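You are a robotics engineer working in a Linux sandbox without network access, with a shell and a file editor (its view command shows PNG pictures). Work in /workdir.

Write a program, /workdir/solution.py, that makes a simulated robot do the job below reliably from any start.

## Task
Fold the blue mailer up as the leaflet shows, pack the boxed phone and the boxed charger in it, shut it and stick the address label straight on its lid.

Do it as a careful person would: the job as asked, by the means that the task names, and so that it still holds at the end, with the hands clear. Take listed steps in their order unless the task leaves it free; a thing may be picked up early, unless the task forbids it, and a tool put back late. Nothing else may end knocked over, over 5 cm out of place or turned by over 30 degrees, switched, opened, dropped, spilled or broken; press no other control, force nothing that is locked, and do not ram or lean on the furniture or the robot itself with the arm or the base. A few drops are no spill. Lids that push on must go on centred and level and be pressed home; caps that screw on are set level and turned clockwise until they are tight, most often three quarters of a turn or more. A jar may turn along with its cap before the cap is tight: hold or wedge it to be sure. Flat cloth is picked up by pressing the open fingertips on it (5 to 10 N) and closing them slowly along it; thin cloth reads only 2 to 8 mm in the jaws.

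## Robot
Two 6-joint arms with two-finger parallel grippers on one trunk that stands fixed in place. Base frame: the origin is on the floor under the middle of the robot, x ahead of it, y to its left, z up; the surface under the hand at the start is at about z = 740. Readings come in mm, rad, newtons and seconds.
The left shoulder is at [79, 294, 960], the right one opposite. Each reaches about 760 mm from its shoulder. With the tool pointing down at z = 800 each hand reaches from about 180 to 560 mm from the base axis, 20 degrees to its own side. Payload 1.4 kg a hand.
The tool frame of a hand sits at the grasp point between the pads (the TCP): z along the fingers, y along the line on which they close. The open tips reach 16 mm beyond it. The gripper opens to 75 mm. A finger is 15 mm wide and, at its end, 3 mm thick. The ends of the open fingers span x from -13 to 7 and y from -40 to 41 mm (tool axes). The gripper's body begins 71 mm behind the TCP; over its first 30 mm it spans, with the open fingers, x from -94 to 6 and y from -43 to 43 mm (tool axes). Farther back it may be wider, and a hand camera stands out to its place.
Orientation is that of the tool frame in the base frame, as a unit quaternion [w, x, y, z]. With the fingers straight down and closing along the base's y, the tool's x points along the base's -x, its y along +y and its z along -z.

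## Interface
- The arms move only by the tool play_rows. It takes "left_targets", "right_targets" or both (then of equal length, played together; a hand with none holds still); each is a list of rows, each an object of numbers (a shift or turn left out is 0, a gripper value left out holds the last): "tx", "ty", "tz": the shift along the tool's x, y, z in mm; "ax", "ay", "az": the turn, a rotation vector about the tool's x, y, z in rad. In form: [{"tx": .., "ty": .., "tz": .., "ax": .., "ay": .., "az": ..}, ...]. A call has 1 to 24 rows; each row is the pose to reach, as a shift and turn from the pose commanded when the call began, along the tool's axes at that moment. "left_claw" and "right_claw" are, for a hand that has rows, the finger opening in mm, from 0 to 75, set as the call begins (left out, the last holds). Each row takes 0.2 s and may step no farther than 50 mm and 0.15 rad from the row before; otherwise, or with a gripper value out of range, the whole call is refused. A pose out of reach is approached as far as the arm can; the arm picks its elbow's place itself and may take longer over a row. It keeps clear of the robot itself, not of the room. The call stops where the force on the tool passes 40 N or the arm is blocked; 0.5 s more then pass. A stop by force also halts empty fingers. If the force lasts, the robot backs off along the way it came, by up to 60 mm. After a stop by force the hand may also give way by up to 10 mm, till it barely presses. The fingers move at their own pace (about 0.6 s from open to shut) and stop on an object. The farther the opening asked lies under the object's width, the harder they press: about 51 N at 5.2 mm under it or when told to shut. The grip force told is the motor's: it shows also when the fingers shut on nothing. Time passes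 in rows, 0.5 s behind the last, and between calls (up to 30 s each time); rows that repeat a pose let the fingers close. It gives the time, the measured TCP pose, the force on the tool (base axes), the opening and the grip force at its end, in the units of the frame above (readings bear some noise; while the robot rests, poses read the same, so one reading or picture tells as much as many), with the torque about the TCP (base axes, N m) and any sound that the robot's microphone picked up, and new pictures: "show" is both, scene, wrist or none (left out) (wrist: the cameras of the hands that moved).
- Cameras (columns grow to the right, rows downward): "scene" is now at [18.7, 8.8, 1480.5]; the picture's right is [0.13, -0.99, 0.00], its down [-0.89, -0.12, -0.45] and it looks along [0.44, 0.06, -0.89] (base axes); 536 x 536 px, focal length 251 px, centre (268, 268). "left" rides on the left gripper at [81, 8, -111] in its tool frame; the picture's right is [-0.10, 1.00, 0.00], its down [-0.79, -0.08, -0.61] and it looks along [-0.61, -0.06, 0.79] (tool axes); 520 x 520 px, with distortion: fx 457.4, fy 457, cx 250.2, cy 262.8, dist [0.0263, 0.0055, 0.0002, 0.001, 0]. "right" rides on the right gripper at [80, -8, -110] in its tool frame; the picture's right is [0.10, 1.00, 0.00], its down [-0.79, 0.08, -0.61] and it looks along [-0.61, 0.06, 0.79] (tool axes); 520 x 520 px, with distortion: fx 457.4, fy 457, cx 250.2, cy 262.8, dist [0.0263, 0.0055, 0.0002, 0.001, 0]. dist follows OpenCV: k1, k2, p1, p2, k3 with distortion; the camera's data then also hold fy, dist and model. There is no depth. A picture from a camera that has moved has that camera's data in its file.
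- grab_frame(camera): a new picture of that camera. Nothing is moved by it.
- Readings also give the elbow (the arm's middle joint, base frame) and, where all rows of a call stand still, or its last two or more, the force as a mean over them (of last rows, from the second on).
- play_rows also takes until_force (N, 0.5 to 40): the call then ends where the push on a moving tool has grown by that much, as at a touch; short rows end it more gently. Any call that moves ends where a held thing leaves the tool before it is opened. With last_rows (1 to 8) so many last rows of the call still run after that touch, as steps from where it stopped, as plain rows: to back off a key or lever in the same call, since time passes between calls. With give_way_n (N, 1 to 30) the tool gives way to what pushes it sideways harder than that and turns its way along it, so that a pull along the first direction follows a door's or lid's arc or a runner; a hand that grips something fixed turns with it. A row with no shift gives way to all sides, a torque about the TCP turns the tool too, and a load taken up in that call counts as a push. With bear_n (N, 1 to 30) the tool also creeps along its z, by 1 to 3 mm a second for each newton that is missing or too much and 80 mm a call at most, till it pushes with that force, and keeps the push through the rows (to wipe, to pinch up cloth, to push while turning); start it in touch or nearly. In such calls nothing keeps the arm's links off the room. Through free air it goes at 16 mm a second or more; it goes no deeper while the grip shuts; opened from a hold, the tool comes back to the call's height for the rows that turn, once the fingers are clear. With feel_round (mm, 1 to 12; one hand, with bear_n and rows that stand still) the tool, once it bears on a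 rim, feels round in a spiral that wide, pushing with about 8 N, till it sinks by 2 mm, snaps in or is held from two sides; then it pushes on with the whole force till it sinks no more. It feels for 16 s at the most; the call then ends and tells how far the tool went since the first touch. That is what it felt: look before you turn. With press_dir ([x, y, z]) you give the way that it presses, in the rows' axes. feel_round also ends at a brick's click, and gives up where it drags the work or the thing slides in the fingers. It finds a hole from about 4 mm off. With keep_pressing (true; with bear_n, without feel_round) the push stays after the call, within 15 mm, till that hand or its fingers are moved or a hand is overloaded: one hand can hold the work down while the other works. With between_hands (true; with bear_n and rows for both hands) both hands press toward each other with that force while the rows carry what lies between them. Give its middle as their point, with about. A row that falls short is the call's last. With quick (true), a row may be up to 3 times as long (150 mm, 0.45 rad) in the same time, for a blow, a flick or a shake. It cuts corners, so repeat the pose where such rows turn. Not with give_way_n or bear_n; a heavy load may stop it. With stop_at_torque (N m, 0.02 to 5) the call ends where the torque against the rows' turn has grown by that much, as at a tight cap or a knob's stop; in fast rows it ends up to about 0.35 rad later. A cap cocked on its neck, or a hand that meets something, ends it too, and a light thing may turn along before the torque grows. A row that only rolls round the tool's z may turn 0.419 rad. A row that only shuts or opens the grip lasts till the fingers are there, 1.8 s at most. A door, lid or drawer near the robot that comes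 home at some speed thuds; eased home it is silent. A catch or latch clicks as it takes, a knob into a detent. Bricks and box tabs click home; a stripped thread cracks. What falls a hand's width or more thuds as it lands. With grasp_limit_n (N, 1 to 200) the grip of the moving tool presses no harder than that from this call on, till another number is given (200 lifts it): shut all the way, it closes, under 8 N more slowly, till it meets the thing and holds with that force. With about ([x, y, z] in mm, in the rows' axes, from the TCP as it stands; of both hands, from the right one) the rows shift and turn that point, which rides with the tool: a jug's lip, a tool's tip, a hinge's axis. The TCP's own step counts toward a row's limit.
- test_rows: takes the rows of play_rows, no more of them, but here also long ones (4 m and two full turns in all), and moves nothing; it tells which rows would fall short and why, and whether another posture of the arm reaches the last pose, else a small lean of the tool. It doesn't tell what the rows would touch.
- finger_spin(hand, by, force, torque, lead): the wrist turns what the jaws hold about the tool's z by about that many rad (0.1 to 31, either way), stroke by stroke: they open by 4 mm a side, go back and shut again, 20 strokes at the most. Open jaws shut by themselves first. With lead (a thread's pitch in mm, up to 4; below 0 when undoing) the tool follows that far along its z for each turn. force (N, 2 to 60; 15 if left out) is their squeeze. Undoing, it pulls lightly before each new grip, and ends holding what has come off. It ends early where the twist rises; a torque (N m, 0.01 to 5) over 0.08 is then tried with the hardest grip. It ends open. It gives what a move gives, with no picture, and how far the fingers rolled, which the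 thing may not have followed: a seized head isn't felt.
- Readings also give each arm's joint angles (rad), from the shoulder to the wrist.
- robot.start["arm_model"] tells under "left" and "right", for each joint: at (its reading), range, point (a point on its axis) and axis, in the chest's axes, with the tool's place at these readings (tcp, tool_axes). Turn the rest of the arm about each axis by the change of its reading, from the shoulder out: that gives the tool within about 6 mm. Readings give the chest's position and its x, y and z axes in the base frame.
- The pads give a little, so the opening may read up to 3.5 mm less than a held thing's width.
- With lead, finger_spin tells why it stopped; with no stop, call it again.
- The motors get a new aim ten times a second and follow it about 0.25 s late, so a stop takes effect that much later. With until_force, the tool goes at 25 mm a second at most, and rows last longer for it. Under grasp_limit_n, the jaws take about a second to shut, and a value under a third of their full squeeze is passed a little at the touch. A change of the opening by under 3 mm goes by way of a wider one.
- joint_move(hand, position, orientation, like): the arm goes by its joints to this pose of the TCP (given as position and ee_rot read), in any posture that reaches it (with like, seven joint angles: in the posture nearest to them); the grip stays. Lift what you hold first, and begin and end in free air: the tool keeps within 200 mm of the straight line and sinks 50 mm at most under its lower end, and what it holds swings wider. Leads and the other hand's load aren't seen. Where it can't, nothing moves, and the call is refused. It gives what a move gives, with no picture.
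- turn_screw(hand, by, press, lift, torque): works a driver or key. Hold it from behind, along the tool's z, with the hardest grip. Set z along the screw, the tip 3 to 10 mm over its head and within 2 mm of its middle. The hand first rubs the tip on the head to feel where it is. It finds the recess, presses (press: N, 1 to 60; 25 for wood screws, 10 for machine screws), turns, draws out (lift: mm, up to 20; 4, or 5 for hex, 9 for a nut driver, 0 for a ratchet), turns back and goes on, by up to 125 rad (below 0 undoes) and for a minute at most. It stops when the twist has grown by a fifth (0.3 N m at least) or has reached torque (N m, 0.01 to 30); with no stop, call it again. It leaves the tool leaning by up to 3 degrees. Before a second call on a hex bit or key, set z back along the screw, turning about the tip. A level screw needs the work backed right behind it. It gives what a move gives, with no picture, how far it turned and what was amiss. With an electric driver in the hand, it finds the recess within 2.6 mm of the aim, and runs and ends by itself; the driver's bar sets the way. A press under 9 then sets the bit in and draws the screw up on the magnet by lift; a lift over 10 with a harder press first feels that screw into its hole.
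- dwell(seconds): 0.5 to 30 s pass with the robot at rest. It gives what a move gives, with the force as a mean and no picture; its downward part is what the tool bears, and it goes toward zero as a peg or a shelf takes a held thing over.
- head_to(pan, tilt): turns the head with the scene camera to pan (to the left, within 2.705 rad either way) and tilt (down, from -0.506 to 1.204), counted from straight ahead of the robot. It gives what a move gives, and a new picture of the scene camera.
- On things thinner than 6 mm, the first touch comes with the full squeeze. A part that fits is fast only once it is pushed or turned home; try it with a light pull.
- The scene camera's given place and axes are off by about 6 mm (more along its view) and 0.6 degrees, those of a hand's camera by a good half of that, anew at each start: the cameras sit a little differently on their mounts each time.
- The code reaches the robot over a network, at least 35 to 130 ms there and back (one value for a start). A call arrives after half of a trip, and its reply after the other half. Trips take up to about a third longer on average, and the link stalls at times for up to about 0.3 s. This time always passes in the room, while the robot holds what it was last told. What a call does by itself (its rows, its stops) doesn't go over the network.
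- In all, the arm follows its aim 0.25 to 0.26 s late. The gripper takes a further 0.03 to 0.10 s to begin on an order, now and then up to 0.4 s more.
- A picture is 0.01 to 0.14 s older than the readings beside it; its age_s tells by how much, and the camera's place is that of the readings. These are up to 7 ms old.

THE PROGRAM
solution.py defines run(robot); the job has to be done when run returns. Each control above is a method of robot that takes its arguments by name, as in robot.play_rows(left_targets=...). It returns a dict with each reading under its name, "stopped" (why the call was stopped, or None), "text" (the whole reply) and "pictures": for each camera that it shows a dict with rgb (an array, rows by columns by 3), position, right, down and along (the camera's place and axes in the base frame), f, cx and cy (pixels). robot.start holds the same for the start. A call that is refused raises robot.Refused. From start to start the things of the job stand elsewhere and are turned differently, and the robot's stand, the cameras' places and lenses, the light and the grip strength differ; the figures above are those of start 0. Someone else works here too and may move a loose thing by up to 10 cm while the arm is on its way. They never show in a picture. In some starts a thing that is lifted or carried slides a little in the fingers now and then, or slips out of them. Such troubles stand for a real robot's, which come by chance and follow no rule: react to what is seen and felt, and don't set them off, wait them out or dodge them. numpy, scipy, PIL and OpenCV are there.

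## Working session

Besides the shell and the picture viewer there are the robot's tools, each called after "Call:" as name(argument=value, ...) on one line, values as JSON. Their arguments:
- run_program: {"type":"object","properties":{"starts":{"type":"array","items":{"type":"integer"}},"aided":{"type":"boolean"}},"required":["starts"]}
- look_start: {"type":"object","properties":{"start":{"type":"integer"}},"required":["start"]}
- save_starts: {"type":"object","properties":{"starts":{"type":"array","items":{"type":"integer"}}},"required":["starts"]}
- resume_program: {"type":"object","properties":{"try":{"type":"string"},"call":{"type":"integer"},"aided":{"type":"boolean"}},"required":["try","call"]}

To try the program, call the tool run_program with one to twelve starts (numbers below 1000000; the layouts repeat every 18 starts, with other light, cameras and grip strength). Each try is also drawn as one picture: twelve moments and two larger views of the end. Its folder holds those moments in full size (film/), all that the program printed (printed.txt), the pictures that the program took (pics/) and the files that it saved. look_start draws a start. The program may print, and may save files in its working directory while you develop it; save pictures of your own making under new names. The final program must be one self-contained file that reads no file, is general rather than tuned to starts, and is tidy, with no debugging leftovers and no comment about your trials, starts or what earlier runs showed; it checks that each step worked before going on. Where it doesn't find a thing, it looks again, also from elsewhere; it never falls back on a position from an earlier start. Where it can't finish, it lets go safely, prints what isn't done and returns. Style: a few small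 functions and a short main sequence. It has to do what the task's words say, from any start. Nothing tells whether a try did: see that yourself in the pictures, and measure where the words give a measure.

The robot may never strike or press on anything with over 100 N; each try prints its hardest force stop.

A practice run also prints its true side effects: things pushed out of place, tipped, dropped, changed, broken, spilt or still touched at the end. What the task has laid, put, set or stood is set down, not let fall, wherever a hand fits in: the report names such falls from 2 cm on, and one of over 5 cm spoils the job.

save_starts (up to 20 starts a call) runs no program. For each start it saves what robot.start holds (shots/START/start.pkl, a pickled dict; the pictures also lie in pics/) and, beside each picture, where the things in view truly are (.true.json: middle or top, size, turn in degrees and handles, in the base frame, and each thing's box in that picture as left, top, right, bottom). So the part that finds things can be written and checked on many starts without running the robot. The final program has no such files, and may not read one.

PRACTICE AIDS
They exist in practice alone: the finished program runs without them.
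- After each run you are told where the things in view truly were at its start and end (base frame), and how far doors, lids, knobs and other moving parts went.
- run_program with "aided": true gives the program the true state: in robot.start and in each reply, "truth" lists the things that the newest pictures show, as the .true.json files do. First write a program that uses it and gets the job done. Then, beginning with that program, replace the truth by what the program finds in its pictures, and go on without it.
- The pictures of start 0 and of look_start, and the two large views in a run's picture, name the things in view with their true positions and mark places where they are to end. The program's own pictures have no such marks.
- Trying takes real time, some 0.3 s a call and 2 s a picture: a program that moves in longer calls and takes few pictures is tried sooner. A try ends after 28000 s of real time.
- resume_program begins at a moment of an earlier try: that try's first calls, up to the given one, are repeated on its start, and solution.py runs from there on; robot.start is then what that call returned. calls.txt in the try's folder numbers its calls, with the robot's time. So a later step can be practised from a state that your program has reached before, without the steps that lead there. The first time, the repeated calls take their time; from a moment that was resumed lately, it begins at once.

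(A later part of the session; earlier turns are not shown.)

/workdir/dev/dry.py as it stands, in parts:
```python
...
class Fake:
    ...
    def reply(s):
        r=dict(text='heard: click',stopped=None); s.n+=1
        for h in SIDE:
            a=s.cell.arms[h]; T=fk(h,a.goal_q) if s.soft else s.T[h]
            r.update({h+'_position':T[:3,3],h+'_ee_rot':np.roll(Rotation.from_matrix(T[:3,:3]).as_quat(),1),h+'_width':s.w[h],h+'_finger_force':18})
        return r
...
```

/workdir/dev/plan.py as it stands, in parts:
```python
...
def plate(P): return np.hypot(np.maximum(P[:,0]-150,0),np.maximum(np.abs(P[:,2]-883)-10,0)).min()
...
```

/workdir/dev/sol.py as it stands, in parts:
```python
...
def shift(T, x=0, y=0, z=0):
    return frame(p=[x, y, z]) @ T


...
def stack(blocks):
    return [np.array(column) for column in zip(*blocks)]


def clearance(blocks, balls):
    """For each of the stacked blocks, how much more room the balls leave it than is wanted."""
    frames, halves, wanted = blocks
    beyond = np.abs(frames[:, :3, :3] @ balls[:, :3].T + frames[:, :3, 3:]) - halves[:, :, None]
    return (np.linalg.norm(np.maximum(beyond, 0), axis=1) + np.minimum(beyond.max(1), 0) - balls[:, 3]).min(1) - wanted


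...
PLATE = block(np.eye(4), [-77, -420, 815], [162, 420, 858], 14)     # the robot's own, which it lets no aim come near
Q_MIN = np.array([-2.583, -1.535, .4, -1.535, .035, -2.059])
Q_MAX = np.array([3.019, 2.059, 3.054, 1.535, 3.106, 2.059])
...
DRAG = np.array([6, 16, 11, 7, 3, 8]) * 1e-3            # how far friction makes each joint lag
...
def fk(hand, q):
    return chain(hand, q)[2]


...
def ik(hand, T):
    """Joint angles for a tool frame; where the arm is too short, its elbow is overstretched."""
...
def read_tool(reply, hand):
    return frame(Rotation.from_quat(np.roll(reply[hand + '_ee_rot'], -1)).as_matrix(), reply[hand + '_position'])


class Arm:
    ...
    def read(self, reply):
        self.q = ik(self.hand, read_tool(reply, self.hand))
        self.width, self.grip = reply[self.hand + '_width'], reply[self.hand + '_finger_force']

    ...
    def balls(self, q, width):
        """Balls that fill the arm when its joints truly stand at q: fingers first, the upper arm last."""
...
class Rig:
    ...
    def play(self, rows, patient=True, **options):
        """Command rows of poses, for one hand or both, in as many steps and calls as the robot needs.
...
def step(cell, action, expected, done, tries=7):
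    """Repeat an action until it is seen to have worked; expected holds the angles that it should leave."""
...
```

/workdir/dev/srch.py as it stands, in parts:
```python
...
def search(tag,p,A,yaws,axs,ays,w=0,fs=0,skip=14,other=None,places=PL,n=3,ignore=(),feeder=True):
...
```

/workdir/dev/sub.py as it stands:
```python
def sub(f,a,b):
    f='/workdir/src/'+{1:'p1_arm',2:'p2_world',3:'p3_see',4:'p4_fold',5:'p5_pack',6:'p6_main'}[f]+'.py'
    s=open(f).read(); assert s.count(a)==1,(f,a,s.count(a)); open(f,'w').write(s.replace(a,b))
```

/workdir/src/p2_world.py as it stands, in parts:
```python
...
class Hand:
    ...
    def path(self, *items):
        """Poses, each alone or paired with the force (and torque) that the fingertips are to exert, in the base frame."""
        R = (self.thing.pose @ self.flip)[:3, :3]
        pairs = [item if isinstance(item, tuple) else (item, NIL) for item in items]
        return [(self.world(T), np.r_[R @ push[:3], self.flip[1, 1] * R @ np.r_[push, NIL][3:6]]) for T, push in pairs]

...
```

```bash
cd /workdir; cat src/p4_fold.py
```

```text
# ---------------------------------------------------------------- holding and sliding

# Where one hand pins the mailer while the other works on its left: pose, jaws, wrench, and the height to come down from.
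HOLDS = {'far wall': (at([0, -205, 3], tilt(90, 0, -30)), 66, [0, 0, -28, 0, 336, 0], 30),
         'base': (at([-10, -38, 4], tilt(90, -5, -30)), 0, [0, 3, -21], 85),
         'goods': (at([-8, -18, 42], tilt(90, -20, -30)), 0, [0, 0, -20], 50),
         'wall': (at([-10, -89.5, 66], tilt(0, 0, -35)), 0, [0, 0, -24], 30)}


def hold(cell, side, spot):
    """Pin the mailer with the hand of the other side, and return the hand of this side for the work."""
    if cell.held != (HAND[-side], spot):
        release(cell)
        T, jaws, push, height = HOLDS[spot]
        holder = Hand(cell, HAND[-side], side)
        approach(holder, shift(T, z=height), jaws)
        holder.press(T, push, within=6 + jaws / 10)
        cell.held = holder.name, spot
    return Hand(cell, HAND[side], side)


def release(cell):
    if cell.held:
        (hand, spot), cell.held = cell.held, None
        Hand(cell, hand).lift(HOLDS[spot][3])
        stand_by(cell, hand)


def two_tips(R, gape, first, second):
    """The wrench when the fingertip on the tool's +y side and the other one exert these forces."""
    return np.r_[np.add(first, second), np.cross(R[:, 1] * gape / 2, np.subtract(first, second))]


def side_touch(cell, side, point, target):
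    """How easily, and in what pose, a hand puts its shut fingertips to a point on its side of the mailer and goes along to target."""
    space, flip, best = Space(cell, HAND[side], 0), np.diag([1, side, 1, 1]), (-np.inf, None)
    space.other = space.other + 1000 * np.r_[Z, 0]
    options = [(abs(yaw) / 30 + abs(to_x) / 10 + abs(to_y - 10 - point[2] * .7) / 10, at(point, tilt(yaw, to_x, to_y)))
               for yaw, to_x, to_y in product((0, -45, 45, -90, 90), (0, -15, 15, 30), (0, 10, 25))]
    for cost, T in sorted(options, key=lambda option: option[0]):
        if 8 - cost > best[0]:
            near = np.array([flip @ shift(T, 0, y, z) @ flip for y, z in ((14, 14), (18, 34))])
            ease = min(8, space.ease(cell.mailer.pose @ near), space.ease(target @ near, fixed=True))
            best = max(best, (ease - cost, T), key=lambda option: option[0])
    return best


def clamp(cell, target):
    """The best pair of hand poses for taking the mailer by its side edges, by its flat ears, or by its finished sides."""
    shifts, options = (0, 15, -15) if cell.seated else (0, 30, -30), []
    for x, y in [(x, 226) for x in shifts] + [(x, 140) for x in (-80, 80) if max(cell.angles['front'], cell.angles['back']) < 5]:
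        eases, poses = zip(*(side_touch(cell, side, [x, 98, 22] if side in cell.seated else [x, y, 0], target) for side in (1, -1)))
        options.append((min(eases) - abs(x) / 25, poses))
    return zip((Hand(cell, HAND[side], side) for side in (1, -1)), max(options, key=lambda option: option[0])[1])


def slide_mailer(cell, target):
    """Take the mailer between the fingertips of both hands and slide it over the table to the pose target."""
    def together(path, **options):
        cell.move({hand.name: hand.path(*path(T, -1.5 * Z * (T[2, 3] < 25), hand.flip @ way @ hand.flip)) for hand, T in touches}, **options)

    def carried_by(T, down, D):
        along = apply(D, T[:3, 3]) - T[:3, 3]
        rub = down + .6 * down[2] * -along / (np.linalg.norm(along) + 3)
        return [(blend(np.eye(4), D, t) @ T, rub - 3 * blend(np.eye(4), D, t)[:3, 1]) for t in (.05, .25, .5, .75, 1)]

    touches, way = list(clamp(cell, target)), inv(cell.mailer.pose) @ target
    for hand, T in touches:
        approach(hand, shift(T, 0, 14, 20), 0)
    together(lambda T, down, D: [shift(T, 0, 14, 6)], settle=1)
    together(lambda T, down, D: [(shift(T, 0, 13, -1), down), (shift(T, z=-1), down - Y), (T, down - 3 * Y)], step=4)
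    together(carried_by, step=12, hold=1)
    for _ in range(2):
        cell.move({name: [(arm.goal, arm.wrench + np.r_[(arm.goal - arm.pose)[:2, 3] / 5, 0, NIL])] for name, arm in cell.arms.items()}, hold=1)
    cell.mailer.pose = target
    together(lambda T, down, D: [(T, down), shift(T, 0, 14, 2), shift(T, 0, 18, 25)], step=8)


# ---------------------------------------------------------------- front and back wall

def round_crease(crease, way, angle, along, off=0.):
    """The point so far along a panel that stands at this angle, and so far off its outer face."""
    c, s = np.cos(np.radians(angle)), np.sin(np.radians(angle))
    return crease + along * (c * way + s * Z) + off * (s * way - c * Z)


def bear_down(hand, way):
    """Press an overfolded wall on, so that it springs back no farther than upright."""
    for ahead, down, rows in ((4, 4.5, 0), (4.5, 8.5, 0), (6, 14, 0), (7.5, 19, 0), (8, 23, 3)):
        hand.go((at(hand.tip(), hand.goal[:3, :3]), [way * ahead, 0, -down]), step=7, hold=rows)


def pry_front(cell):
    """One fingertip pins the base behind the crease while the other levers the front wall up by its edge."""
    def lever(point, lean, gape, pin=0, lift=0):
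        R = tilt(-90, lean)
        return at(point, R, gape / 2), two_tips(R, 63, -(pin + lift) * Z, lift * turn(Y, lean) @ Z)

    def pivot():
        return np.r_[hand.tip(hand.arm.width / 2)[:2], 3]

    hand, start = Hand(cell, 'left'), np.radians(cell.angles['front'])
    edge = np.array([-51.6 - 63 * np.cos(start), -35 if heading(cell.mailer.pose) > 9 else 45, 3])
    T, push = lever(edge + 70.5 * X, -3.5, 75, 21, -4)
    if not cell.held:
        park(cell, 'right')
    approach(hand, shift(T, z=25), 75)
    hand.press(T, push)
    for jaws in (58, 56.7, 55.4):
        if jaws == 58 or hand.arm.grip < 8:
            hand.go(lever(edge + 64 * X, -3.5, 64, 21, -4), jaws=jaws * np.cos(.8 * start), grip=25, hold=9)
    hand.go(lever(pivot(), 1, hand.arm.width, 18, 1), lever(pivot(), 14, hand.arm.width, 14, 8), step=4)
    point, gape = pivot(), hand.arm.width
    lean = 36 if gape > 49 else 14
    hand.go(lever(point, lean, gape, 11, 6.4), jaws=43, grip=24, step=6)
    hand.go(lever(point + Z, lean, hand.arm.width + 6), jaws=hand.arm.width + 6)
    hand.go(lever(point + 8 * Z, lean, 70), lever(point + 70 * Z, 20, 70), jaws=70, step=12)


# By the back wall's angle: the fingertip along it, to the left and off it; the hand's tilt; the push across, along and to the right.
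BACK_SWEEP = ((12, 178, 54, 20, 0, -20, 45, .1, 0, .2), (28, 178, 46, 20, 0, -18, 58, .8, 0, .7),
              (45, 178, 44, 15, 0, -8, 58, 1, 0, .5), (65, 178, 46, 10, 0, 0, 52, 1, 0, .2),
              (88, 170, 45, 7, 10, 5, 42, 1, .5, 0), (105, 145, 30, 6, 55, 14, 28, 1, 1, 0),
              (120, 90, 20, 5, 70, 18, 20, 1, 1.5, 0), (135, 58, 20, 5, 70, 12, 15, 1, 1.5, 0))


def behind_lid(angle, effort=1.):
    along, y, off, yaw, to_x, to_y, across, inward, right = lookup(angle, BACK_SWEEP)
    return (at(round_crease([51.6, y, 1.5], X, angle, along, off), tilt(yaw, to_x, to_y)),
            effort * (round_crease(NIL, X, angle, -inward, -400 / along * across) - right * Y))


def raise_back(cell):
    """Press on the started front wall, which rocks the lid off the table; reach under it and swing it up."""
    def rocker(x, lean, jaw, front, rear):
        R = turn(Y, lean) @ tilt(90, 0, -15)
        return at([x, 0, 3], R, jaw), two_tips(R, 74, -front * Z, -rear * Z)

    release(cell)
    holder, hand = Hand(cell, 'right'), Hand(cell, 'left')
    T, push = rocker(-99, -14, 37.5, 7, 0)
    approach(holder, shift(T, z=25), 75)
    holder.go(shift(T, z=25), settle=1)
    holder.go(T, (T, push), step=5)
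    hand.travel(at(round_crease([51.6, 105, 1.5], X, 12, 180, 28), tilt(0, -25, 30)), 0)
    hand.go(hand.goal, settle=1)
    hand.go(behind_lid(12, 0), step=12)
    holder.go(rocker(-99, -4, 37.5, 7, 2), rocker(-25, 6, -37.5, 0, 22), step=3)
    hand.go(*map(behind_lid, (28, 45, 65, 88)), step=12, hold=1)
    hand.go(behind_lid(65, .4), behind_lid(45, 0), behind_lid(35, 0), step=15)
    cell.angles['back'] = 39
    holder.lift()
    T, jaws, push, height = HOLDS['far wall']
    holder.travel(shift(T, z=height), jaws)
    cell.mailer.pose = track(cell, [View(cell, 'scene'), View(cell, 'right')], ENDS)[0]
    holder.press(T, push, within=13)
    cell.held = 'right', 'far wall'


def at_front(point, lean, jaw=0):
    """The tool frame that puts the lower corner of a fingertip on a point, with the jaws across the front wall."""
    R = turn(Y, lean) @ tilt(-90, 0, 30)
    return at(point - 6 * R[:, 0], R, jaw)


def on_front(angle, along, off=0., y=10):
    return round_crease([-51.6, y, 1.5], -X, angle, along, off)


def fork_front(hand, start):
    """Take the started front wall between the closing fingers, turn it in over the base and let it back."""
    def fork(angle):
        lean = -3 * (90 - angle) / (90 - start)
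        slant = np.radians(angle - lean)
        point = on_front(angle, 63, 1.5) - depth * turn(Y, lean) @ Z
        return at_front(point, lean, -min(gape - 8, (depth * np.cos(slant) + 3) / np.sin(slant)) / 2), [0, 0, -5, 0, 200, 0]

    edge, inner = on_front(start, 63, 1.5), on_front(start, max(10, 63 - 22 / np.sin(np.radians(start))), -1.5)
    gape = inner[0] - edge[0] + 8
    depth = edge[2] - inner[2] - 2 + .05 * gape
    hand.travel(shift(at_front(inner, -3, gape / 2), z=30), gape)
    hand.press(at_front(inner, -3, gape / 2), -5 * Z)
    hand.go((fork(start)[0], -6 * Z), jaws=0, grip=25, hold=5)
    for angles in ((35, 45), (60, 75, 90)):
        hand.go(*[fork(max(angle, start)) for angle in angles], step=5.5)
    hand.go(*[(at_front(on_front(90 + lean, 63 - depth), lean), [0, 0, -6, 0, 200, 0]) for lean in (10, 20, 36)], jaws=0, grip=50, step=8)
    hand.go((at_front(on_front(115, 38, 2), 22, -12.5), [1, 0, -1]), jaws=25, step=6, hold=1)
    hand.go(*[at_front(on_front(*spot), lean, -12.5) for *spot, lean in ((100, 38, 2, 10, 10), (75, 42, 3, 14, 0), (52, 52, 4, 22, 0))], step=10)


def fold_front(cell):
    """Bring the front wall up, sweep it in over the base and press it down."""
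    hand, start = hold(cell, 1, 'far wall'), max(cell.angles['front'], 15)
    if start < 45:
        fork_front(hand, start)
    else:
        T = at_front(on_front(start - 12, 52, 4, 22), 0, -12.5)
        hand.travel(shift(T, z=40), 25)
        hand.go(T, step=12)
    hand.go(hand.goal, settle=1)
    hand.go(*[(at_front(on_front(angle, 54, 2, 22), lean, -12.5), [ahead, 0, -down])
              for angle, lean, ahead, down in ((72, 0, .5, 0), (92, 3, 1, .5), (110, 5, 1.3, 1.3), (128, 5, 1.5, 3))], step=8)
    bear_down(hand, 1)
    hand.go(*[shift(hand.pose, x, 0, z) for x, z in ((0, 0), (-14, 14), (-38, 24), (-62, 28), (-58, 70))], step=12)


def fold_back(cell):
    """Swing the lid over the base and press the back wall down."""
    hand, start = hold(cell, 1, 'far wall'), min(cell.angles['back'], 85)
    hand.travel(shift(behind_lid(start - 6)[0], y=62), 0)
    hand.go(behind_lid(start - 6, 0), step=15)
    hand.go(*[behind_lid(angle) for angle in (45, 65, 88, 105, 115) if angle > start], step=12)
    hand.go(behind_lid(120, .7), (behind_lid(135)[0], [-1.5, 0, -2.5]), step=7)
    bear_down(hand, -1)
    hand.go(hand.pose)
    hand.go(*[behind_lid(angle, 0) for angle in (135, 120, 105, 88)], shift(behind_lid(88)[0], 25), step=20)


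# ---------------------------------------------------------------- ears and side walls

# By an ear's angle: that of its wall, which gives way, and the hand's tilt at the back and at the front.
EAR_SWEEP = ((-34, 78, 20, 15, 42, 60, -22, 37), (-12, 78, 20, 15, 44, 60, -22, 38), (15, 82, 20, 10, 45, 60, -24, 40),
             (40, 85, 20, 2, 47, 60, -25, 40), (55, 86, 20, -4, 47, 60, -25, 40), (72, 83, 20, -10, 48, 60, -25, 40),
             (95, 76, 20, -15, 50, 60, -24, 40), (120, 68, 20, -20, 50, 60, -20, 40), (140, 63, 20, -25, 50, 60, -15, 40),
             (155, 60, 20, -25, 50, 60, -13, 40), (168, 58, 20, -25, 50, 60, -13, 40))


def fold_ear(cell, wall, side):
    """Sweep an ear round with the shut fingertips, nearly onto its wall."""
    right_wall(cell, wall, side)
    hand, end, ear, path = hold(cell, side, 'base'), ENDS[wall], (wall + ' ear', 1), []
    for angle, leaning, *tilts in EAR_SWEEP:
        panel = folded({wall: leaning, ear: angle})[ear]
        T = at(apply(panel, [end * 69, 126 if angle < 80 else 123, -6]), tilt(*tilts[:3] if end > 0 else tilts[3:]))
        path.append((shift(T, z=max(0, 20 - apply(T, 16 * Z)[2])), (1.4 * (angle > 0) + .6 * (30 < angle < 60)) * panel[:3, 2]))
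    hand.travel(shift(path[0][0], 0, 35, 15), 0)
    hand.go(path[0], step=12, settle=1)
    hand.go(path[1], step=8)
    for T, push in path[2:7]:
        hand.follow(T, push, within=5)
    hand.go(*path[7:], step=6)
    hand.go(*[shift(hand.goal, -end * x, y, z) for x, y, z in (NIL, (25, -3, 8), (40, 20, 45))], step=20)
    cell.angles.update({wall: 60, (wall + ' ear', side): 85})
    right_wall(cell, wall, side)


def right_wall(cell, wall, side, least=73):
    """Bring a wall that was pushed out upright again, the back one by the lid's wing."""
    if cell.angles[wall] < least:
        hand, end = hold(cell, side, 'base'), ENDS[wall]
        T = at([54, 122, 122], tilt(0, -14, 20)) if end > 0 else at([-64, 60, 48], tilt(30, -10, 25))
        hand.travel(shift(T, end * (20 + T[2, 3] / 45 * (90 - cell.angles[wall])), 2), 0)
        hand.go((T, -1.5 * end * X), step=12)
        hand.go(shift(T, 18 * end, 2), shift(T, 18 * end, 40, 15), step=20)
        cell.angles[wall] = 83


def squeeze(hand, T, back, grip):
    """Shut the jaws on a flap and its wall, and let the flap spring back toward x by back."""
    hand.go(T, jaws=0, grip=grip, step=4, hold=9)
    hand.go(shift(T, back), jaws=44, hold=2)


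def start_side(hand):
    """Push along the inner wall and lift its far edge by the friction of one pad, until its crease has given."""
    def edge(angle, inward, up):
        return at(round_crease([-27, 160, 0], Y, angle, 63.3), tilt(0, 0, 9), 15), round_crease(NIL, Y, angle, -inward, -up)

    def swung():
        _, y, z = hand.tip(15) - crease
        return np.degrees(np.arctan2(z, y)), np.hypot(y, z)

    T = edge(0, 0, 0)[0]
    for push in (9.5, 10.5, 8.5, 11.5):
        hand.travel(shift(T, 0, 12, 25), 30)
        hand.go(shift(T, 0, 12, 6), step=12, settle=1)
        hand.go((shift(T, 0, 12, -1), -4 * Z), (T, [0, -3, -4]), (T, [0, -push, -4]), (T, [0, -push, -1]), step=4)
        crease = hand.tip(15) - [0, 63.3, 1.5]
        hand.go(edge(6, push, 1), edge(16, push, 1.8), edge(28, min(push, 9.5), 2.3), edge(42, 8.3, 2), step=5)
        for angle in range(46, 72, 4):
            if swung()[0] < 49:
                hand.go(edge(angle, 7.5, 1.9), step=5)
        lifted = swung()[1] > 55
        hand.go(hand.pose, shift(hand.pose, 0, 12, 16), step=12)
        if lifted:
            return
    raise Trouble('the side does not come off the table')


# Paths of the pushing fingertip at a side: its place (y, z), the hand's lean, and the push (y, z).
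BY_EDGE = ((225, 4, -8, 10, -4, .3), (221, 25, -12, 10, -3.6, .3), (208, 45, -16, 11, -2.8, .3), (191, 62, -21, 13, -2.2, .3),
           (176, 75, -25, 16, -2, .3), (156, 90, -25, 20, -1.8, .3), (135, 102, -25, 22, -1.7, 0), (112, 109, -25, 24, -1.6, -.3),
           (95, 111, -25, 24, -1.5, -.5), (122, 102, -25, 27, -.5, 0), (140, 82, -25, 30, 0, 0))
BY_CREASE = ((178, 4, -20, 36, 0, 0), (163, 6, -20, 36, -3, .5), (160, 22, -22, 35, -3, 1.5), (152, 40, -25, 33, -2.5, 1.5))
UPRIGHT = ((141, 64, -25, 30, 0, 0), (124, 75, -25, 27, -1, .3), (108, 81, -25, 22, -1.5, .3), (93, 82.5, -25, 18, -2, 0))
TAKE_AGAIN = ((102, 110, -25, 30, 0, 0), (102, 78, -25, 30, 0, 0), (45, 77, -25, 30, -2, 0))
ROLL_DOWN = ((77, 62, -25, 18, -1.5, -6), (77, 52, -25, 10, -1, -9), (77, 42, -25, 5, -.5, -8), (77, 28, -20, 0, 0, -5))


def side_path(rows, gape):
    return [(at([-16, y, z], tilt(0, to_x, to_y), -gape / 2), [0, *push]) for y, z, to_x, to_y, *push in rows]


def raise_side(hand, rows):
    """Reach under a started side and swing it up; then set the inner finger just above its top and push it upright."""
    path = side_path(rows, 0)
    hand.travel(shift(path[0][0], 0, 14, 20), 0)
    hand.go(shift(path[0][0], y=10), step=12, settle=1)
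    hand.go(path[0], step=3)
    hand.go(*path[1:], step=10)
    path = side_path(UPRIGHT, 28)
    hand.go(path[0], jaws=28, step=12, settle=1)
    hand.go(*path[1:], step=8, hold=1)


def bend_top(hand):
    """Roll the inner wall over with the inner finger, which bears so close to the top crease that this one gives."""
    def finger(angle, force):
        return at(round_crease(crease, Y, angle, 18), tilt(0, -25, 18), -14), round_crease(NIL, Y, angle, -force / 8, -force)

    crease, force, last = np.array([-16, 95.5, 64.6]), 3, 180
    for _ in range(16):
        _, y, z = hand.tip(-14) - crease
        angle = max(105, np.degrees(np.arctan2(z, y)) % 360)
        if angle > 178:
            break
        force, last = min(force + 2 * (angle < last + 6), 12), angle
        if angle < 135 and force > 5 and not 14.5 < np.hypot(y, z) < 23:
            hand.go(shift(finger(90, 0)[0], 0, 12, -1), step=8, settle=1)
            force = 5
        hand.go(finger(angle + 7, force), step=4)


def fold_side(cell, side):
    """Raise the outer wall and fold the inner wall over the ears; a side that has sprung back is taken between both fingers."""
    for wall in ENDS:
        right_wall(cell, wall, side, 73 if cell.seated else 90)
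    hand, (outer, top, inner) = hold(cell, side, 'base'), (cell.angles[name, side] for name in SIDE_PARTS)
    if outer > 30 and top + inner > 60:
        path = side_path(TAKE_AGAIN, 60)
        hand.travel(path[0][0], 60)
        hand.go(*path[1:], step=8)
        hand.go(*side_path([(61, 67, -25, 30, -1.5, 0)], 40), jaws=40, step=8, hold=1)
    else:
        if outer + (top + inner) / 2 < 6:
            start_side(hand)
        raise_side(hand, BY_CREASE if top + inner > 35 else BY_EDGE)
        bend_top(hand)
    path = side_path(ROLL_DOWN, 18)
    hand.go(path[0], jaws=18, step=6, hold=1)
    hand.go(path[1], step=5)
    hand.go(*path[2:], step=5)
    if seat_wall(hand):
        cell.seated.add(side)
        cell.angles.update({(name, side): angle for name, angle in SEATED.items()})
        look(cell, ENDS)
        T = at([-14, 90, 68], tilt(0, -20))
        hand.travel(shift(T, z=20), 0)
        hand.press(T, -22 * Z, within=9)
        hand.lift()


def seat_wall(hand):
    """Hold the doubled wall lightly and drag its inner half down; returns whether the tab has clicked into the base."""
    cell, T = hand.cell, at([-29, 90, 26], tilt(0, -11))
    cell.heard = ''
    for _ in range(3):
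        hand.go(shift(T, 0, -3, -5), jaws=18, step=4)
        hand.go((T, 3 * Z), jaws=10.5, step=4, hold=3)
        if not 12.5 < hand.arm.width < 20:
            break
    for jaws, out, down in ((10.5, 7, 18), (10.5, 9, 23), (9.7, 3, 24), (9.2, 3, 26)):
        if 'click' not in cell.heard:
            drag = np.array([4, out, -down, 24 * out, 0, 0])
            hand.go(T, jaws=15, hold=2)
            hand.go(T, jaws=jaws, hold=6)
            hand.go((T, drag * [0, 1, 0, 1, 0, 0]), step=3)
            hand.go((T, drag), (shift(T, z=-4), drag), step=3, hold=2)
            hand.go(hand.pose)
    hand.go(hand.pose, jaws=max(22, min(hand.arm.width + 10, 75)), hold=1)
    hand.go(shift(hand.pose, -8, 0, 55), step=25)
    return 'click' in cell.heard


# ---------------------------------------------------------------- the lid

def fold_wing(cell, side):
    """Sweep the wing round with the rear finger, then squeeze it flat against the lid."""
    def sweep(angle):
        x, along, push = lookup(angle, ((-30, 62, 38, 0), (0, 54, 38, 1.2), (20, 45, 38, 2.2), (60, 45, 37, 2.2),
                                        (100, 49, 36, 2.2), (140, 50, 34, 1.8)))
        swung = turn(Z, angle)
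        return at([x, 82.5, 108] + swung @ [5, along, 0], R, -31), -push * swung[:, 0]

    hand, R = hold(cell, side, 'goods'), tilt(-90, 0, 50)
    hand.travel(shift(sweep(-28)[0], 0, 60, 25), 62)
    hand.go(sweep(-28)[0], step=15, settle=1)
    for angles in ((0, 15, 30), (45, 60), (80, 100), (120, 140)):
        hand.go(*map(sweep, angles), step=7)
    squeeze(hand, at([51, 58, 108], R), -14, 30)
    hand.go(hand.goal @ frame(p=-75 * Z), step=15)


def fold_tuck(cell):
    """Pinch the flap at the top of the upright lid and roll it forward."""
    def pinch(tuck, back, lid, push):
        T = folded({'back': back, 'lid': lid, 'tuck': tuck})['tuck'] @ at([249, -35, 1.5], R)
        return T, [push, 0, 0, 0, -150 * (push > 0), 0]

    hold(cell, -1, 'wall')
    hand, fingers = Hand(cell, 'right'), np.array([-1, 1, 0]) / np.sqrt(2)
    R, start = np.c_[np.cross(Z, fingers), Z, fingers], np.clip(cell.angles['tuck'], 0, 45)
    T = pinch(start, 87, 0, 0)[0]
    hand.travel(shift(T, 0, -60, 35), 50)
    hand.go(T, step=15, settle=1)
    hand.go(T, jaws=0, grip=45, hold=4)
    hand.go(pinch(max(start, 20), 85, -2, .7), pinch(50, 83, -6, 1.5), step=8)
    hand.go(pinch(75, 83, -9, 2), pinch(98, 83, -12, 2), step=8)
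    hand.go(pinch(75, 86, -3, 0), pinch(55, 90, 0, 0), step=10)
    hand.go(hand.goal, jaws=40, hold=2)
    hand.go(hand.goal @ frame(p=-50 * Z), step=15)


def shut_lid(cell):
    """Swing the lid down from behind, curl its flap in with the front finger, and steer the flap into the box."""
    def panels(lid, tuck=0):
        return folded({'back': 91, 'lid': lid - 1, 'tuck': tuck})

    def on_lid(lid, lean, gape, to_y=-27):
        return at(apply(panels(lid)['lid'], [198, 38, -1.5]), tilt(90, -lean, to_y), -gape / 2)

    def on_both(lid, tuck, along):
        span = apply(panels(lid)['lid'], [198, 38, -1.5]) - apply(panels(lid, tuck)['tuck'], [215 + along, 38, -.5])
        return on_lid(lid, np.degrees(np.arctan2(span[2], span[0])), np.linalg.norm(span)), np.linalg.norm(span)

    def shove(lid, force):
        return force * panels(lid)['lid'][:3, 2]

    hold(cell, -1, 'wall')
    hand, start = Hand(cell, 'right'), np.clip(cell.angles['lid'] + cell.angles['back'] - 90, 0, 50)
    hand.travel(on_lid(start - 24, 10, 0, -30), 0)
    hand.go(hand.goal, settle=1)
    hand.go(*[(on_lid(lid, lean, 0), shove(lid, force)) for lid, lean, force in ((0, 8, 1), (15, 5, 2.5), (30, 0, 2.8), (40, -8, 2.5))
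              if lid >= min(start, 40)], step=10)
    push = hand.follow(on_lid(40, -10, 28), shove(40, 1.5), tries=1, jaws=28)
    push = hand.follow(on_lid(40, -10, 54), push, jaws=54)
    for tuck, along in ((58, 42), (70, 41), (82, 40), (94, 39), (106, 38), (116, 36)):
        T, gape = on_both(42, tuck, along)
        push = hand.follow(T, push + .8 * panels(42, tuck)['tuck'][:3, 2], jaws=gape)
    for lid in (50, 58, 65):
        push = hand.follow(on_both(lid, 116, 36)[0], push)
    T, gape = on_both(71, 113, 29)
    hand.follow(T, push, jaws=gape)
    hand.go((on_lid(73, 30, 46), shove(73, 2.8) + 1.5 * X), jaws=46, step=8)
    hand.go((on_lid(75, 5, 60), shove(75, 3)), jaws=60, step=8)
    hand.go((on_lid(82, 0, 60), shove(82, 4)), (on_lid(90, -3, 60, -35), shove(90, 6)), step=6)
    hand.go((hand.goal, shove(90, 12)), step=4, hold=2)
    hand.lift(40)


def square_lid(cell):
    """Press on the shut lid and draw it toward the front, until the back wall stands upright."""
    hold(cell, -1, 'wall')
    hand, T = Hand(cell, 'right'), at([10, 0, LID_TOP], tilt(90, 0, -30))
    hand.travel(shift(T, z=25), 0)
    hand.press(T, [-3, 0, -10])
    hand.go((shift(T, -5), [-7, 0, -13]), step=2, hold=2)
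    hand.lift()
```

```bash
cd /workdir; cat src/p5_pack.py src/p6_main.py; grep -h "short by" runs/100_start141/log.txt | head -5
```

```text
# ---------------------------------------------------------------- the goods

def footprint(good):
    """Balls that fill a boxed good, in its own frame."""
    length, width, height = good.size
    return np.array([[x, y, height / 2, 16] for x in np.linspace(13 - length / 2, length / 2 - 13, 5) for y in (13 - width / 2, width / 2 - 13)])


def grasps(good):
    return [at([0, 0, 4 + abs(lean) / 10], turn(Z, yaw) @ tilt(0, lean)) for lean in (0, 10, -10, 20, -20) for yaw in (0, 180)]


def best_grasp(cell, good, pose):
    """The ease and the tool frame of the best grasp of a good that lies at pose."""
    def ease(T):
        return min(space.ease([shift(pose @ T, z=z) for z in (20, 90)]), 10,
                   space.ease([shift(packed_pose(cell.place, good, -90 * np.sign(T[0, 0])) @ T, z=z) for z in (20, 70)], fixed=True))

    space = Space(cell, 'right', 75, without=good)
    space.other = space.other + 1000 * np.r_[Y, 0]
    return max(((ease(T) - k / 4, T) for k, T in enumerate(grasps(good))), key=lambda option: option[0])


def free_spot(cell, good):
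    """The nearest pose at which a good is out of the way of the work and easy to pick up; None if it lies so already."""
    def clear(blocks, pose):
        return clearance(blocks, np.c_[apply(pose, balls[:, :3]), balls[:, 3]]).min()

    balls, about = footprint(good), stack(cell.blocks(without=good)[3:])
    work = stack([block(blend(cell.mailer.pose, cell.place, t) @ T, *bounds, 45)
                  for t in (0, .5, 1) for T, bounds in zip(folded(cell.angles).values(), BOUNDS)])
    here = min(clear(about, good.pose), 0) - 2
    steps = sorted(((x, y) for x in range(-300, 301, 30) for y in range(-300, 61, 30)), key=lambda step: np.hypot(*step))
    for less, (x, y) in product((0, 15, 30), steps):
        pose, spare = shift(good.pose, x, y), 10 * bool(x or y)
        if (clear(work, pose) > spare - less and pose[0, 3] > cell.front + 50 + spare and clear(about, pose) > 2 * spare - 5 - less / 2
                and all(clear(about, blend(good.pose, pose, t)) > here - less / 4 for t in np.arange(.1, 1, .1))
                and best_grasp(cell, good, pose)[0] > spare / 2 - less / 6):
            return pose if spare else None
    return None


def slide_good(cell, good, target):
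    """Drag a good over the table to the pose target, with a fingertip on its top."""
    space, options = Space(cell, 'right', 0, without=good), []
    for lean, yaw in product((0, -15, 15, -30), range(0, 360, 45)):
        T = at([0, 0, good.size[2] + abs(lean) / 10], turn(Z, yaw) @ tilt(0, lean))
        options.append((min(space.ease([shift(pose @ T, z=z) for pose in (good.pose, target) for z in (25, 60)]), 12) - abs(lean) / 10, T))
    hand, T, way = Hand(cell, 'right', thing=good), max(options, key=lambda option: option[0])[1], inv(good.pose) @ target
    good.sure = False
    hand.travel(shift(T, z=30), 28)
    hand.press(T, -7 * Z)
    push = 3 * way[:3, 3] / np.linalg.norm(way[:3, 3]) - 7 * Z
    hand.go((blend(T, way @ T, .1), push), (way @ T, push), step=10)
    hand.lift()
    good.pose = target


def in_the_way(cell):
    """The goods that had better lie elsewhere, the outermost first, and where."""
    spots = [(good, free_spot(cell, good)) for good in sorted(cell.goods, key=lambda good: good.pose[1, 3]) if not good.placed]
    return [(good, spot) for good, spot in spots if spot is not None]


def make_room(cell):
    """Slide the goods to where they are out of the way and easy to pick up."""
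    if in_the_way(cell):
        for good in cell.goods:
            good.sure = good.placed
        look(cell)
        for _ in range(3):
            for good, spot in in_the_way(cell)[:1]:
                slide_good(cell, good, spot)
                look(cell)


def set_down(cell, good, T, pose):
    """Carry a good that is held by grasp T over the box's walls to a pose, and set it down there."""
    hand, weight = Hand(cell, 'right', thing=Thing(good.name, pose=pose)), good.size[0] / 60 * Z
    hand.travel(shift(T, z=815 - pose[2, 3]), force=weight, without=good)
    hand.go((shift(T, z=10), weight), step=15, settle=1)
    hand.go((shift(T, z=-1), -2 * Z), step=3)
    hand.arm.load = hand.arm.load[:0]
    hand.go(T, jaws=good.size[1] + 9, hold=3)
    hand.go(shift(T, z=820 - pose[2, 3]), step=25)


def pack(cell, good):
    """Pick a good up by its sides and set it down in the box; if that fails on the way, put it back."""
    def holding():
        return abs(hand.arm.width - good.size[1]) < 5

    release(cell)
    make_room(cell)
    hand, balls, good.sure = Hand(cell, 'right', thing=good), footprint(good), False
    for _ in range(3):
        T = best_grasp(cell, good, good.pose)[1]
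        hand.travel(aim_camera('right', 10 * Z, T[:3, :3], 240), 75)
        if find_closely(cell, good, 'right') < 15:
            break
    hand.travel(shift(T, z=30), 75)
    hand.go(T, step=10, settle=1)
    hand.go(T, jaws=0, grip=32, hold=5)
    if not holding():
        raise Trouble(f'the {good.name} is not in the fingers')
    hand.go((shift(T, z=25), good.size[0] / 60 * Z), step=12)
    hand.arm.load = np.c_[apply(inv(T), balls[:, :3]), balls[:, 3]]
    try:
        set_down(cell, good, T, packed_pose(cell.mailer.pose, good, -90 * np.sign(T[0, 0])))
    except Trouble:
        if holding():
            set_down(cell, good, T, good.pose)
        raise


# ---------------------------------------------------------------- the label

FREE = 64       # how much of the label hangs from the fingers


def at_label(x, z, gape, yaw, lean):
    """The tool frame, in the label's frame, with the lower fingertip x beyond the label's near edge and z above it."""
    return at([x - LABEL[0] / 2, 0, z], tilt(yaw, -lean), np.sign(yaw) * gape / 2)


def over_lid(x, z, yaw, lean, gape=0):
    """The tool frame, in the mailer's frame, with the far fingertip x beyond the lid's middle and z above the lid."""
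    return at([x, LABEL_SPOT, LID_TOP + z], tilt(yaw, -lean), -np.sign(yaw) * gape / 2)


def label_plan(cell):
    """The hand's yaw and lean for the label, and the nearest pose of the box at which the hand can lay it so."""
    space, options = Space(cell, 'left', 26, without=cell.label), []
    space.other = space.other - 1000 * np.r_[Y, 0]
    for yaw, lean in ((yaw, lean) for lean in (45, 38, 30) for yaw in (-90, 90)):
        pick = space.ease([cell.label.pose @ at_label(x, z, 26, yaw, lean) for x, z in ((-25, 40), (-12, -12), (45, 75))])
        for y, turned in ((y, turned) for y in range(0, 181, 30) for turned in (0, -10, -20, -30)):
            pose = shift(cell.mailer.pose, y=y) @ frame(turn(Z, turned))
            lay = min(100 * margin('left', pose @ over_lid(*spot, yaw, angle), space.arm.error[:6]) - 4
                      for *spot, angle in ((-4, 80, lean), (-24, 5, lean), (-24, 5, -6), (0, 0, 0)))
            room = (np.linalg.norm((pose - cell.feeder)[:2, 3]) - 250) / 3
            cost = (45 - lean) / 4 + y / 60 + abs(turned) / 8 + 2 * bool(y or turned)
            options.append((min(pick, lay, room, 10) - cost, yaw, lean, pose))
    return max(options, key=lambda option: option[0])[1:]


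def take_label(cell, yaw, lean):
    """Pinch the label by its overhang and peel it off the feeder."""
    def edge(x, z, gape=0):
        return at_label(x, z, gape, yaw, lean)

    hand = Hand(cell, 'left', thing=cell.label)
    for _ in range(3):
        hand.travel(aim_camera('left', -10 * X, tilt(yaw, -lean / 2), 210), 75)
        if find_closely(cell, cell.label, 'left') < 15:
            break
    hand.travel(edge(-25, 40, 26), 26)
    hand.go(edge(-12, -4, 26), step=15, settle=1)
    hand.go(edge(-5, -12, 26), edge(7, -12, 26), step=5, settle=1)
    hand.go(edge(7, -7, 26), edge(10.5, 3, 26), step=4, settle=1)
    for gape in (14, 6, 0):
        hand.go(edge(10.5, 3, gape), jaws=gape, hold=3 * (gape == 0))
    hand.go(edge(14, 15), edge(24, 35), edge(34, 55), edge(45, 75), edge(40, 100), step=6)


def lay_label(cell, yaw, lean):
    """Touch the label's far end to the lid, lay the rest down behind it, and draw the fingers off it."""
    hand, slope = Hand(cell, 'left'), np.radians(92 - lean)
    x, z, end = LABEL[0] / 2 - FREE * np.cos(slope), FREE * np.sin(slope), LABEL[0] / 2 - FREE
    hand.arm.load = np.array([[side, 0, 16 + along, 14] for side in (-18, 18) for along in (10, 32, 54)], float)
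    for _ in range(3):
        hand.travel(over_lid(x, z + 35, yaw, lean))
        if not has_moved(cell, 'left'):
            break
    hand.arm.load = hand.arm.load[:0]
    hand.go(over_lid(x, z + 8, yaw, lean), step=10, settle=1)
    hand.go(over_lid(x, z, yaw, lean), over_lid(end + 12.2, z - 10, yaw, lean), step=3)
    hand.go(over_lid(end + 7, 25, yaw, lean), over_lid(end + 4.5, 14, yaw, lean), step=3)
    hand.go(over_lid(end + 5, 14, yaw, 20), over_lid(end + 7, 14, yaw, -4), step=8)
    hand.go(over_lid(end + 7, 14, yaw, -6, 8), jaws=8)
    for gape in (18, 30, 42):
        hand.go((over_lid(end + 9, 0, yaw, -6, gape), [-2, 0, -8, 0, 4 * gape, 0]), jaws=gape)
    hand.lift(25)


def stick_label(cell):
    release(cell)
    yaw, lean, pose = label_plan(cell)
    if gap(pose, cell.mailer.pose) @ [1, 100] > 5:
        slide_mailer(cell, pose)
        look(cell)
    park(cell, 'right')
    cell.label.sure = False
    take_label(cell, yaw, lean)
    lay_label(cell, yaw, lean)
    press_label(cell, yaw)


def press_label(cell, yaw):
    """Press the label down all over with both fingertips, pushing the lid a little toward the front."""
    hand, push = Hand(cell, 'left'), np.array([-4, 0, -13])
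    for gape, y in product((12, 39, 66), (0, 20, -20)):
        T = shift(over_lid(0, 0, yaw, 0), y=y)
        hand.go(shift(T, z=16), jaws=gape, step=12, hold=1)
        hand.go(shift(T, z=-1), (T, .3 * push), (T, push), step=4, hold=2)
        hand.go(hand.pose, shift(hand.pose, z=16), step=8)


# ---------------------------------------------------------------- the job

def find_all(cell, view):
    """Find the flat blank, the room round it, the goods and the label; returns what is missing."""
    pose = match_mailer(view, {}, on_table(400, 60), 300, range(-60, 61, 4))[0]
    pose, score = match_mailer(view, {}, pose, 20, range(-4, 5))
    if score < .5:
        return ['mailer']
    cell.mailer.pose = pose
    find_room(cell, view)
    return find_loose(cell, view)


def working_place(cell):
    """Where the blank lies within reach of both hands, and clear of the feeder, the leaflet and the room's wall.

    It lies square to the robot, unless that leaves a hand no room between the robot and the flat front wall.
    """
    wall = cell.corner[0] - cell.corner[1] - 550
    left = min(65, apply(cell.feeder, [[-21, -60, 0], [103, -60, 0]])[:, 1].min() - (150 if 1 in cell.seated else 290))
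    x = max(cell.front + 95, min(cell.leaflet - (279 if cell.angles['back'] < 25 else 230), np.clip(wall + left + 10, 357, 377)))
    cramped = x < 338 and cell.angles['front'] < 16 and cell.angles['back'] < 25
    return on_table(x - 3 * cramped, min(left, max(x - wall, np.clip(cell.mailer.pose[1, 3], 25, 40))), 17 * cramped)


def hand_views(cell):
    """Show both hands' cameras the flat blank from many sides."""
    views = []
    for hand in SIDE:
        for T in calibration_poses(cell, hand):
            with suppress(Trouble):
                travel(cell, hand, T, 75)
                views.append(View(cell, hand))
        park(cell, hand)
    return views


def learn_arms(cell):
    """Learn from the flat blank how far the arms' readings and the cameras' places are off."""
    seek(cell, find_all)
    before, cell.place = cell.mailer.pose, working_place(cell)
    views = hand_views(cell)
    scene = seek(cell, find_all)
    if gap(before, cell.mailer.pose) @ [1, 100] > 10:
        raise Trouble('the mailer has moved')
    calibrate(cell, [scene, *views])
    scene.camera = scene.placed(cell.scene_error)
    find_room(cell, scene)
    for thing in (*cell.goods, cell.label):
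        thing.sure = False
    find_loose(cell, scene)


def line_up(cell):
    """Slide the mailer to the working place unless it lies near enough, or a half-folded side leaves nothing to take it by."""
    cell.place = working_place(cell)
    for _ in range(3 * all(side in cell.seated or sum(cell.angles[name, side] for name in SIDE_PARTS) < 10 for side in (1, -1))):
        off = *(cell.mailer.pose - cell.place)[:2, 3], heading(cell.mailer.pose) - heading(cell.place)
        if (np.abs(off) < [np.clip(cell.place[0, 3] - 310, 8, 14), 22, 6.5]).all():
            return
        release(cell)
        make_room(cell)
        slide_mailer(cell, cell.place)
        look(cell)


def back_off(cell, hand):
    """Open a hand's fingers a little, and draw them back from the work."""
    arm, idle = cell.arms[hand], np.zeros(6)
    arm.load = arm.load[:0]
    cell.play([{hand: arm.aim}] * 3, **{hand + '_claw': min(arm.width + 10, 75.)})
    cell.regain(arm)
    away = max(arm.pose @ frame(p=-60 * Z), shift(arm.pose, z=60), key=lambda T: min(margin(hand, T), 0))
    cell.move({hand: [(arm.pose, idle), (away, idle)]}, step=15)


def let_go(cell):
    """Take both hands off the work, the one that holds it last."""
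    if cell.held:
        holder = Hand(cell, cell.held[0])
        holder.go((holder.pose, -15 * Z))
    for hand, arm in cell.arms.items():
        if arm.pose[2, 3] < TABLE + 240 and not (cell.held and hand == cell.held[0]):
            back_off(cell, hand)
    release(cell)


def withdraw(cell):
    """Fold both arms up, as far as that goes."""
    for hand in sorted(SIDE, key=lambda hand: -cell.arms[hand].pose[2, 3]):
        with suppress(Trouble):
            park(cell, hand)
    cell.held = None


def recover(cell, doubt):
    """Let go and take stock after trouble, even if that gives more of it."""
    for _ in range(3):
        with suppress(Trouble):
            let_go(cell)
            return look(cell, doubt)
        withdraw(cell)
    raise Trouble('the hands cannot get clear, or a thing is lost')


def prepare(cell):
    for _ in range(3):
        with suppress(Trouble):
            learn_arms(cell)
            return look(cell)
        withdraw(cell)
    raise Trouble('not all things could be found')


def step(cell, action, expected, done, tries=7):
    """Repeat an action until it is seen to have worked; expected holds the angles that it should leave."""
    for _ in range(tries):
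        if not done():
            try:
                line_up(cell)
                action()
                cell.angles.update(expected)
                look(cell, expected)
            except Trouble:
                recover(cell, expected)
    if not done():
        raise Trouble('it does not work')


def job(cell):
    """The steps of the job: what each is, its action, the angles that it should leave, and how to tell that it is done."""
    def stands(name, least):
        return lambda: cell.angles[name] >= least

    yield 'start the front wall', partial(pry_front, cell), {'front': 20}, stands('front', 16)
    yield 'raise the back wall', partial(raise_back, cell), {'back': 39, 'front': 10}, stands('back', 25)
    yield 'fold the back wall', partial(fold_back, cell), {'back': 80}, stands('back', 74)
    yield 'lift the front wall', partial(pry_front, cell), {'front': 22, 'back': 78}, stands('front', 18)
    yield 'fold the front wall', partial(fold_front, cell), {'front': 78, 'back': 70}, stands('front', 74)
    for wall, s in (('front', 1), ('front', -1), ('back', -1), ('back', 1)):
        ear = wall + ' ear', s
        yield f'fold the {HAND[s]} {wall} ear', partial(fold_ear, cell, wall, s), {wall: 80, ear: 85}, stands(ear, 72)
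    for s in (1, -1):
        yield (f'fold the {HAND[s]} wall', partial(fold_side, cell, s), {('outer', s): 89.6, 'front': 88, 'back': 88},
               partial(cell.seated.__contains__, s))
    for good in cell.goods:
        yield f'pack the {good.name}', partial(pack, cell, good), {}, partial(getattr, good, 'placed')
    for s in (1, -1):
        yield f'fold the {HAND[s]} wing', partial(fold_wing, cell, s), {('wing', s): 90, 'back': 89}, stands(('wing', s), 82)
    yield 'fold the tuck flap', partial(fold_tuck, cell), {'tuck': 48, 'back': 85}, stands('tuck', 38)
    yield 'shut the lid', partial(shut_lid, cell), {'lid': 91, 'tuck': 88, 'back': 90}, stands('lid', 84)
    yield 'press the lid home', partial(square_lid, cell), {'lid': 91, 'back': 90}, stands('back', 87.5)
    yield 'stick the label on', partial(stick_label, cell), {'lid': 91}, lambda: cell.label.placed


def run(robot):
    cell = Cell(robot)
    steps = list(job(cell))
    try:
        prepare(cell)
        while steps:
            step(cell, *steps[0][1:])
            steps.pop(0)
    except (Trouble, robot.Refused) as trouble:
        print(f"Not done: {', '.join(what for what, *_ in steps)} ({trouble}).")
        with suppress(Trouble, robot.Refused):
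            let_go(cell)
   ! 296 ["right hand out of reach, approached as far as the arm can: row 1 (row 1: the arm would meet the robot's body; short by 3.0 mm and 0.0 rad)"]
   ! 310 ["right hand out of reach, approached as far as the arm can: row 1 (row 1: the arm would meet the robot's body; short by 3.0 mm and 0.0 rad)"]
   ! 324 ["right hand out of reach, approached as far as the arm can: row 1 (row 1: the arm would meet the robot's body; short by 7.0 mm and 0.017 rad)"]
   ! 337 ["right hand out of reach, approached as far as the arm can: row 1 (row 1: the arm would meet the robot's body; short by 5.0 mm and 0.017 rad)"]
```

```bash
cd /workdir; cat > /tmp/e.py <<'EOF'
import sys
sys.path.insert(0,'/workdir/dev')
from sub import sub
sub(1,"""        q = np.clip(q + DRAG * self.way + give, Q_MIN + .02, Q_MAX - .02)
        return shift(fk(self.hand, q), np.clip(-clearance(stack([PLATE]), self.balls(q, self.width))[0], 0, 20))
""","""        return self.allowed(q + DRAG * self.way + give)

    def allowed(self, q):
        \"\"\"The aim for motor angles q, kept within their limits and off the robot's plate.\"\"\"
        q = np.clip(q, Q_MIN + .02, Q_MAX - .02)
        return shift(fk(self.hand, q), np.clip(-clearance(stack([PLATE]), self.balls(q, self.width))[0], 0, 20))
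""")
sub(1,"""        return fk(self.hand, np.clip(ik(self.hand, self.aim) + np.clip(step, -.04, .04), Q_MIN + .02, Q_MAX - .02))
""","""        return self.allowed(ik(self.hand, self.aim) + np.clip(step, -.04, .04))
""")
sub(1,"""        The rows go on after one jolt, and after card has slipped from the fingers; any other stop is trouble.
""","""        The rows go on after one jolt, after card has slipped from the fingers, and after a row that falls a little short.
""")
sub(1,"""            for hand, arm in self.arms.items():
                arm.read(reply)
                lost = reset or short and hand in rows[0]
                arm.aim, arm.sure = (read_tool(reply, hand), False) if lost else (now[-1][hand], arm.sure)
""","""            nearly = short and not reset and re.search(r'\\(row (\\d+):[^)]* short by [0-8]\\.\\d* mm and 0\\.0', reply['text'])
            last = int(nearly[1]) if nearly else len(now)
            for hand, arm in self.arms.items():
                arm.read(reply)
                lost = reset or short and hand in rows[0]
                arm.aim, arm.sure = read_tool(reply, hand) if lost and not nearly else now[last - 1][hand], arm.sure and not lost
            if nearly:
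                return self.play([{hand: step[hand] for hand in rows[0]} for step in steps[k + last:]], patient, **options)
""")
sub(2,"""           (30, 0, 130, 60), (30, -80, 40, 110), (30, -60, 200, 40), (60, -40, 120, 170))""",
"""           (0, 0, -70, 50), (0, -60, -30, 40), (30, 0, 130, 60), (30, -80, 40, 110), (30, -60, 200, 40), (60, -40, 120, 170))""")
sub(6,"(150 if 1 in cell.seated else 290)","(150 if 1 in cell.seated else 295)")
EOF
python3 /tmp/e.py; grep -h "out of reach" runs/*/log.txt | sed 's/^ *! [0-9]* //' | awk 'length>150' | sort | uniq -c | sort -rn | head -12 | cut -c1-420
```

```text
      1 ['right hand out of reach, approached as far as the arm can: row 18 (row 18: the arm would meet the other arm; short by 4.0 mm and 0.0 rad)', 'the right forearm leant on something, up to 11 N']
      1 ['right hand out of reach, approached as far as the arm can: row 17 (row 17: the arm would meet the other arm; short by 5.0 mm and 0.0 rad)', 'the right forearm leant on something, up to 10 N']
```

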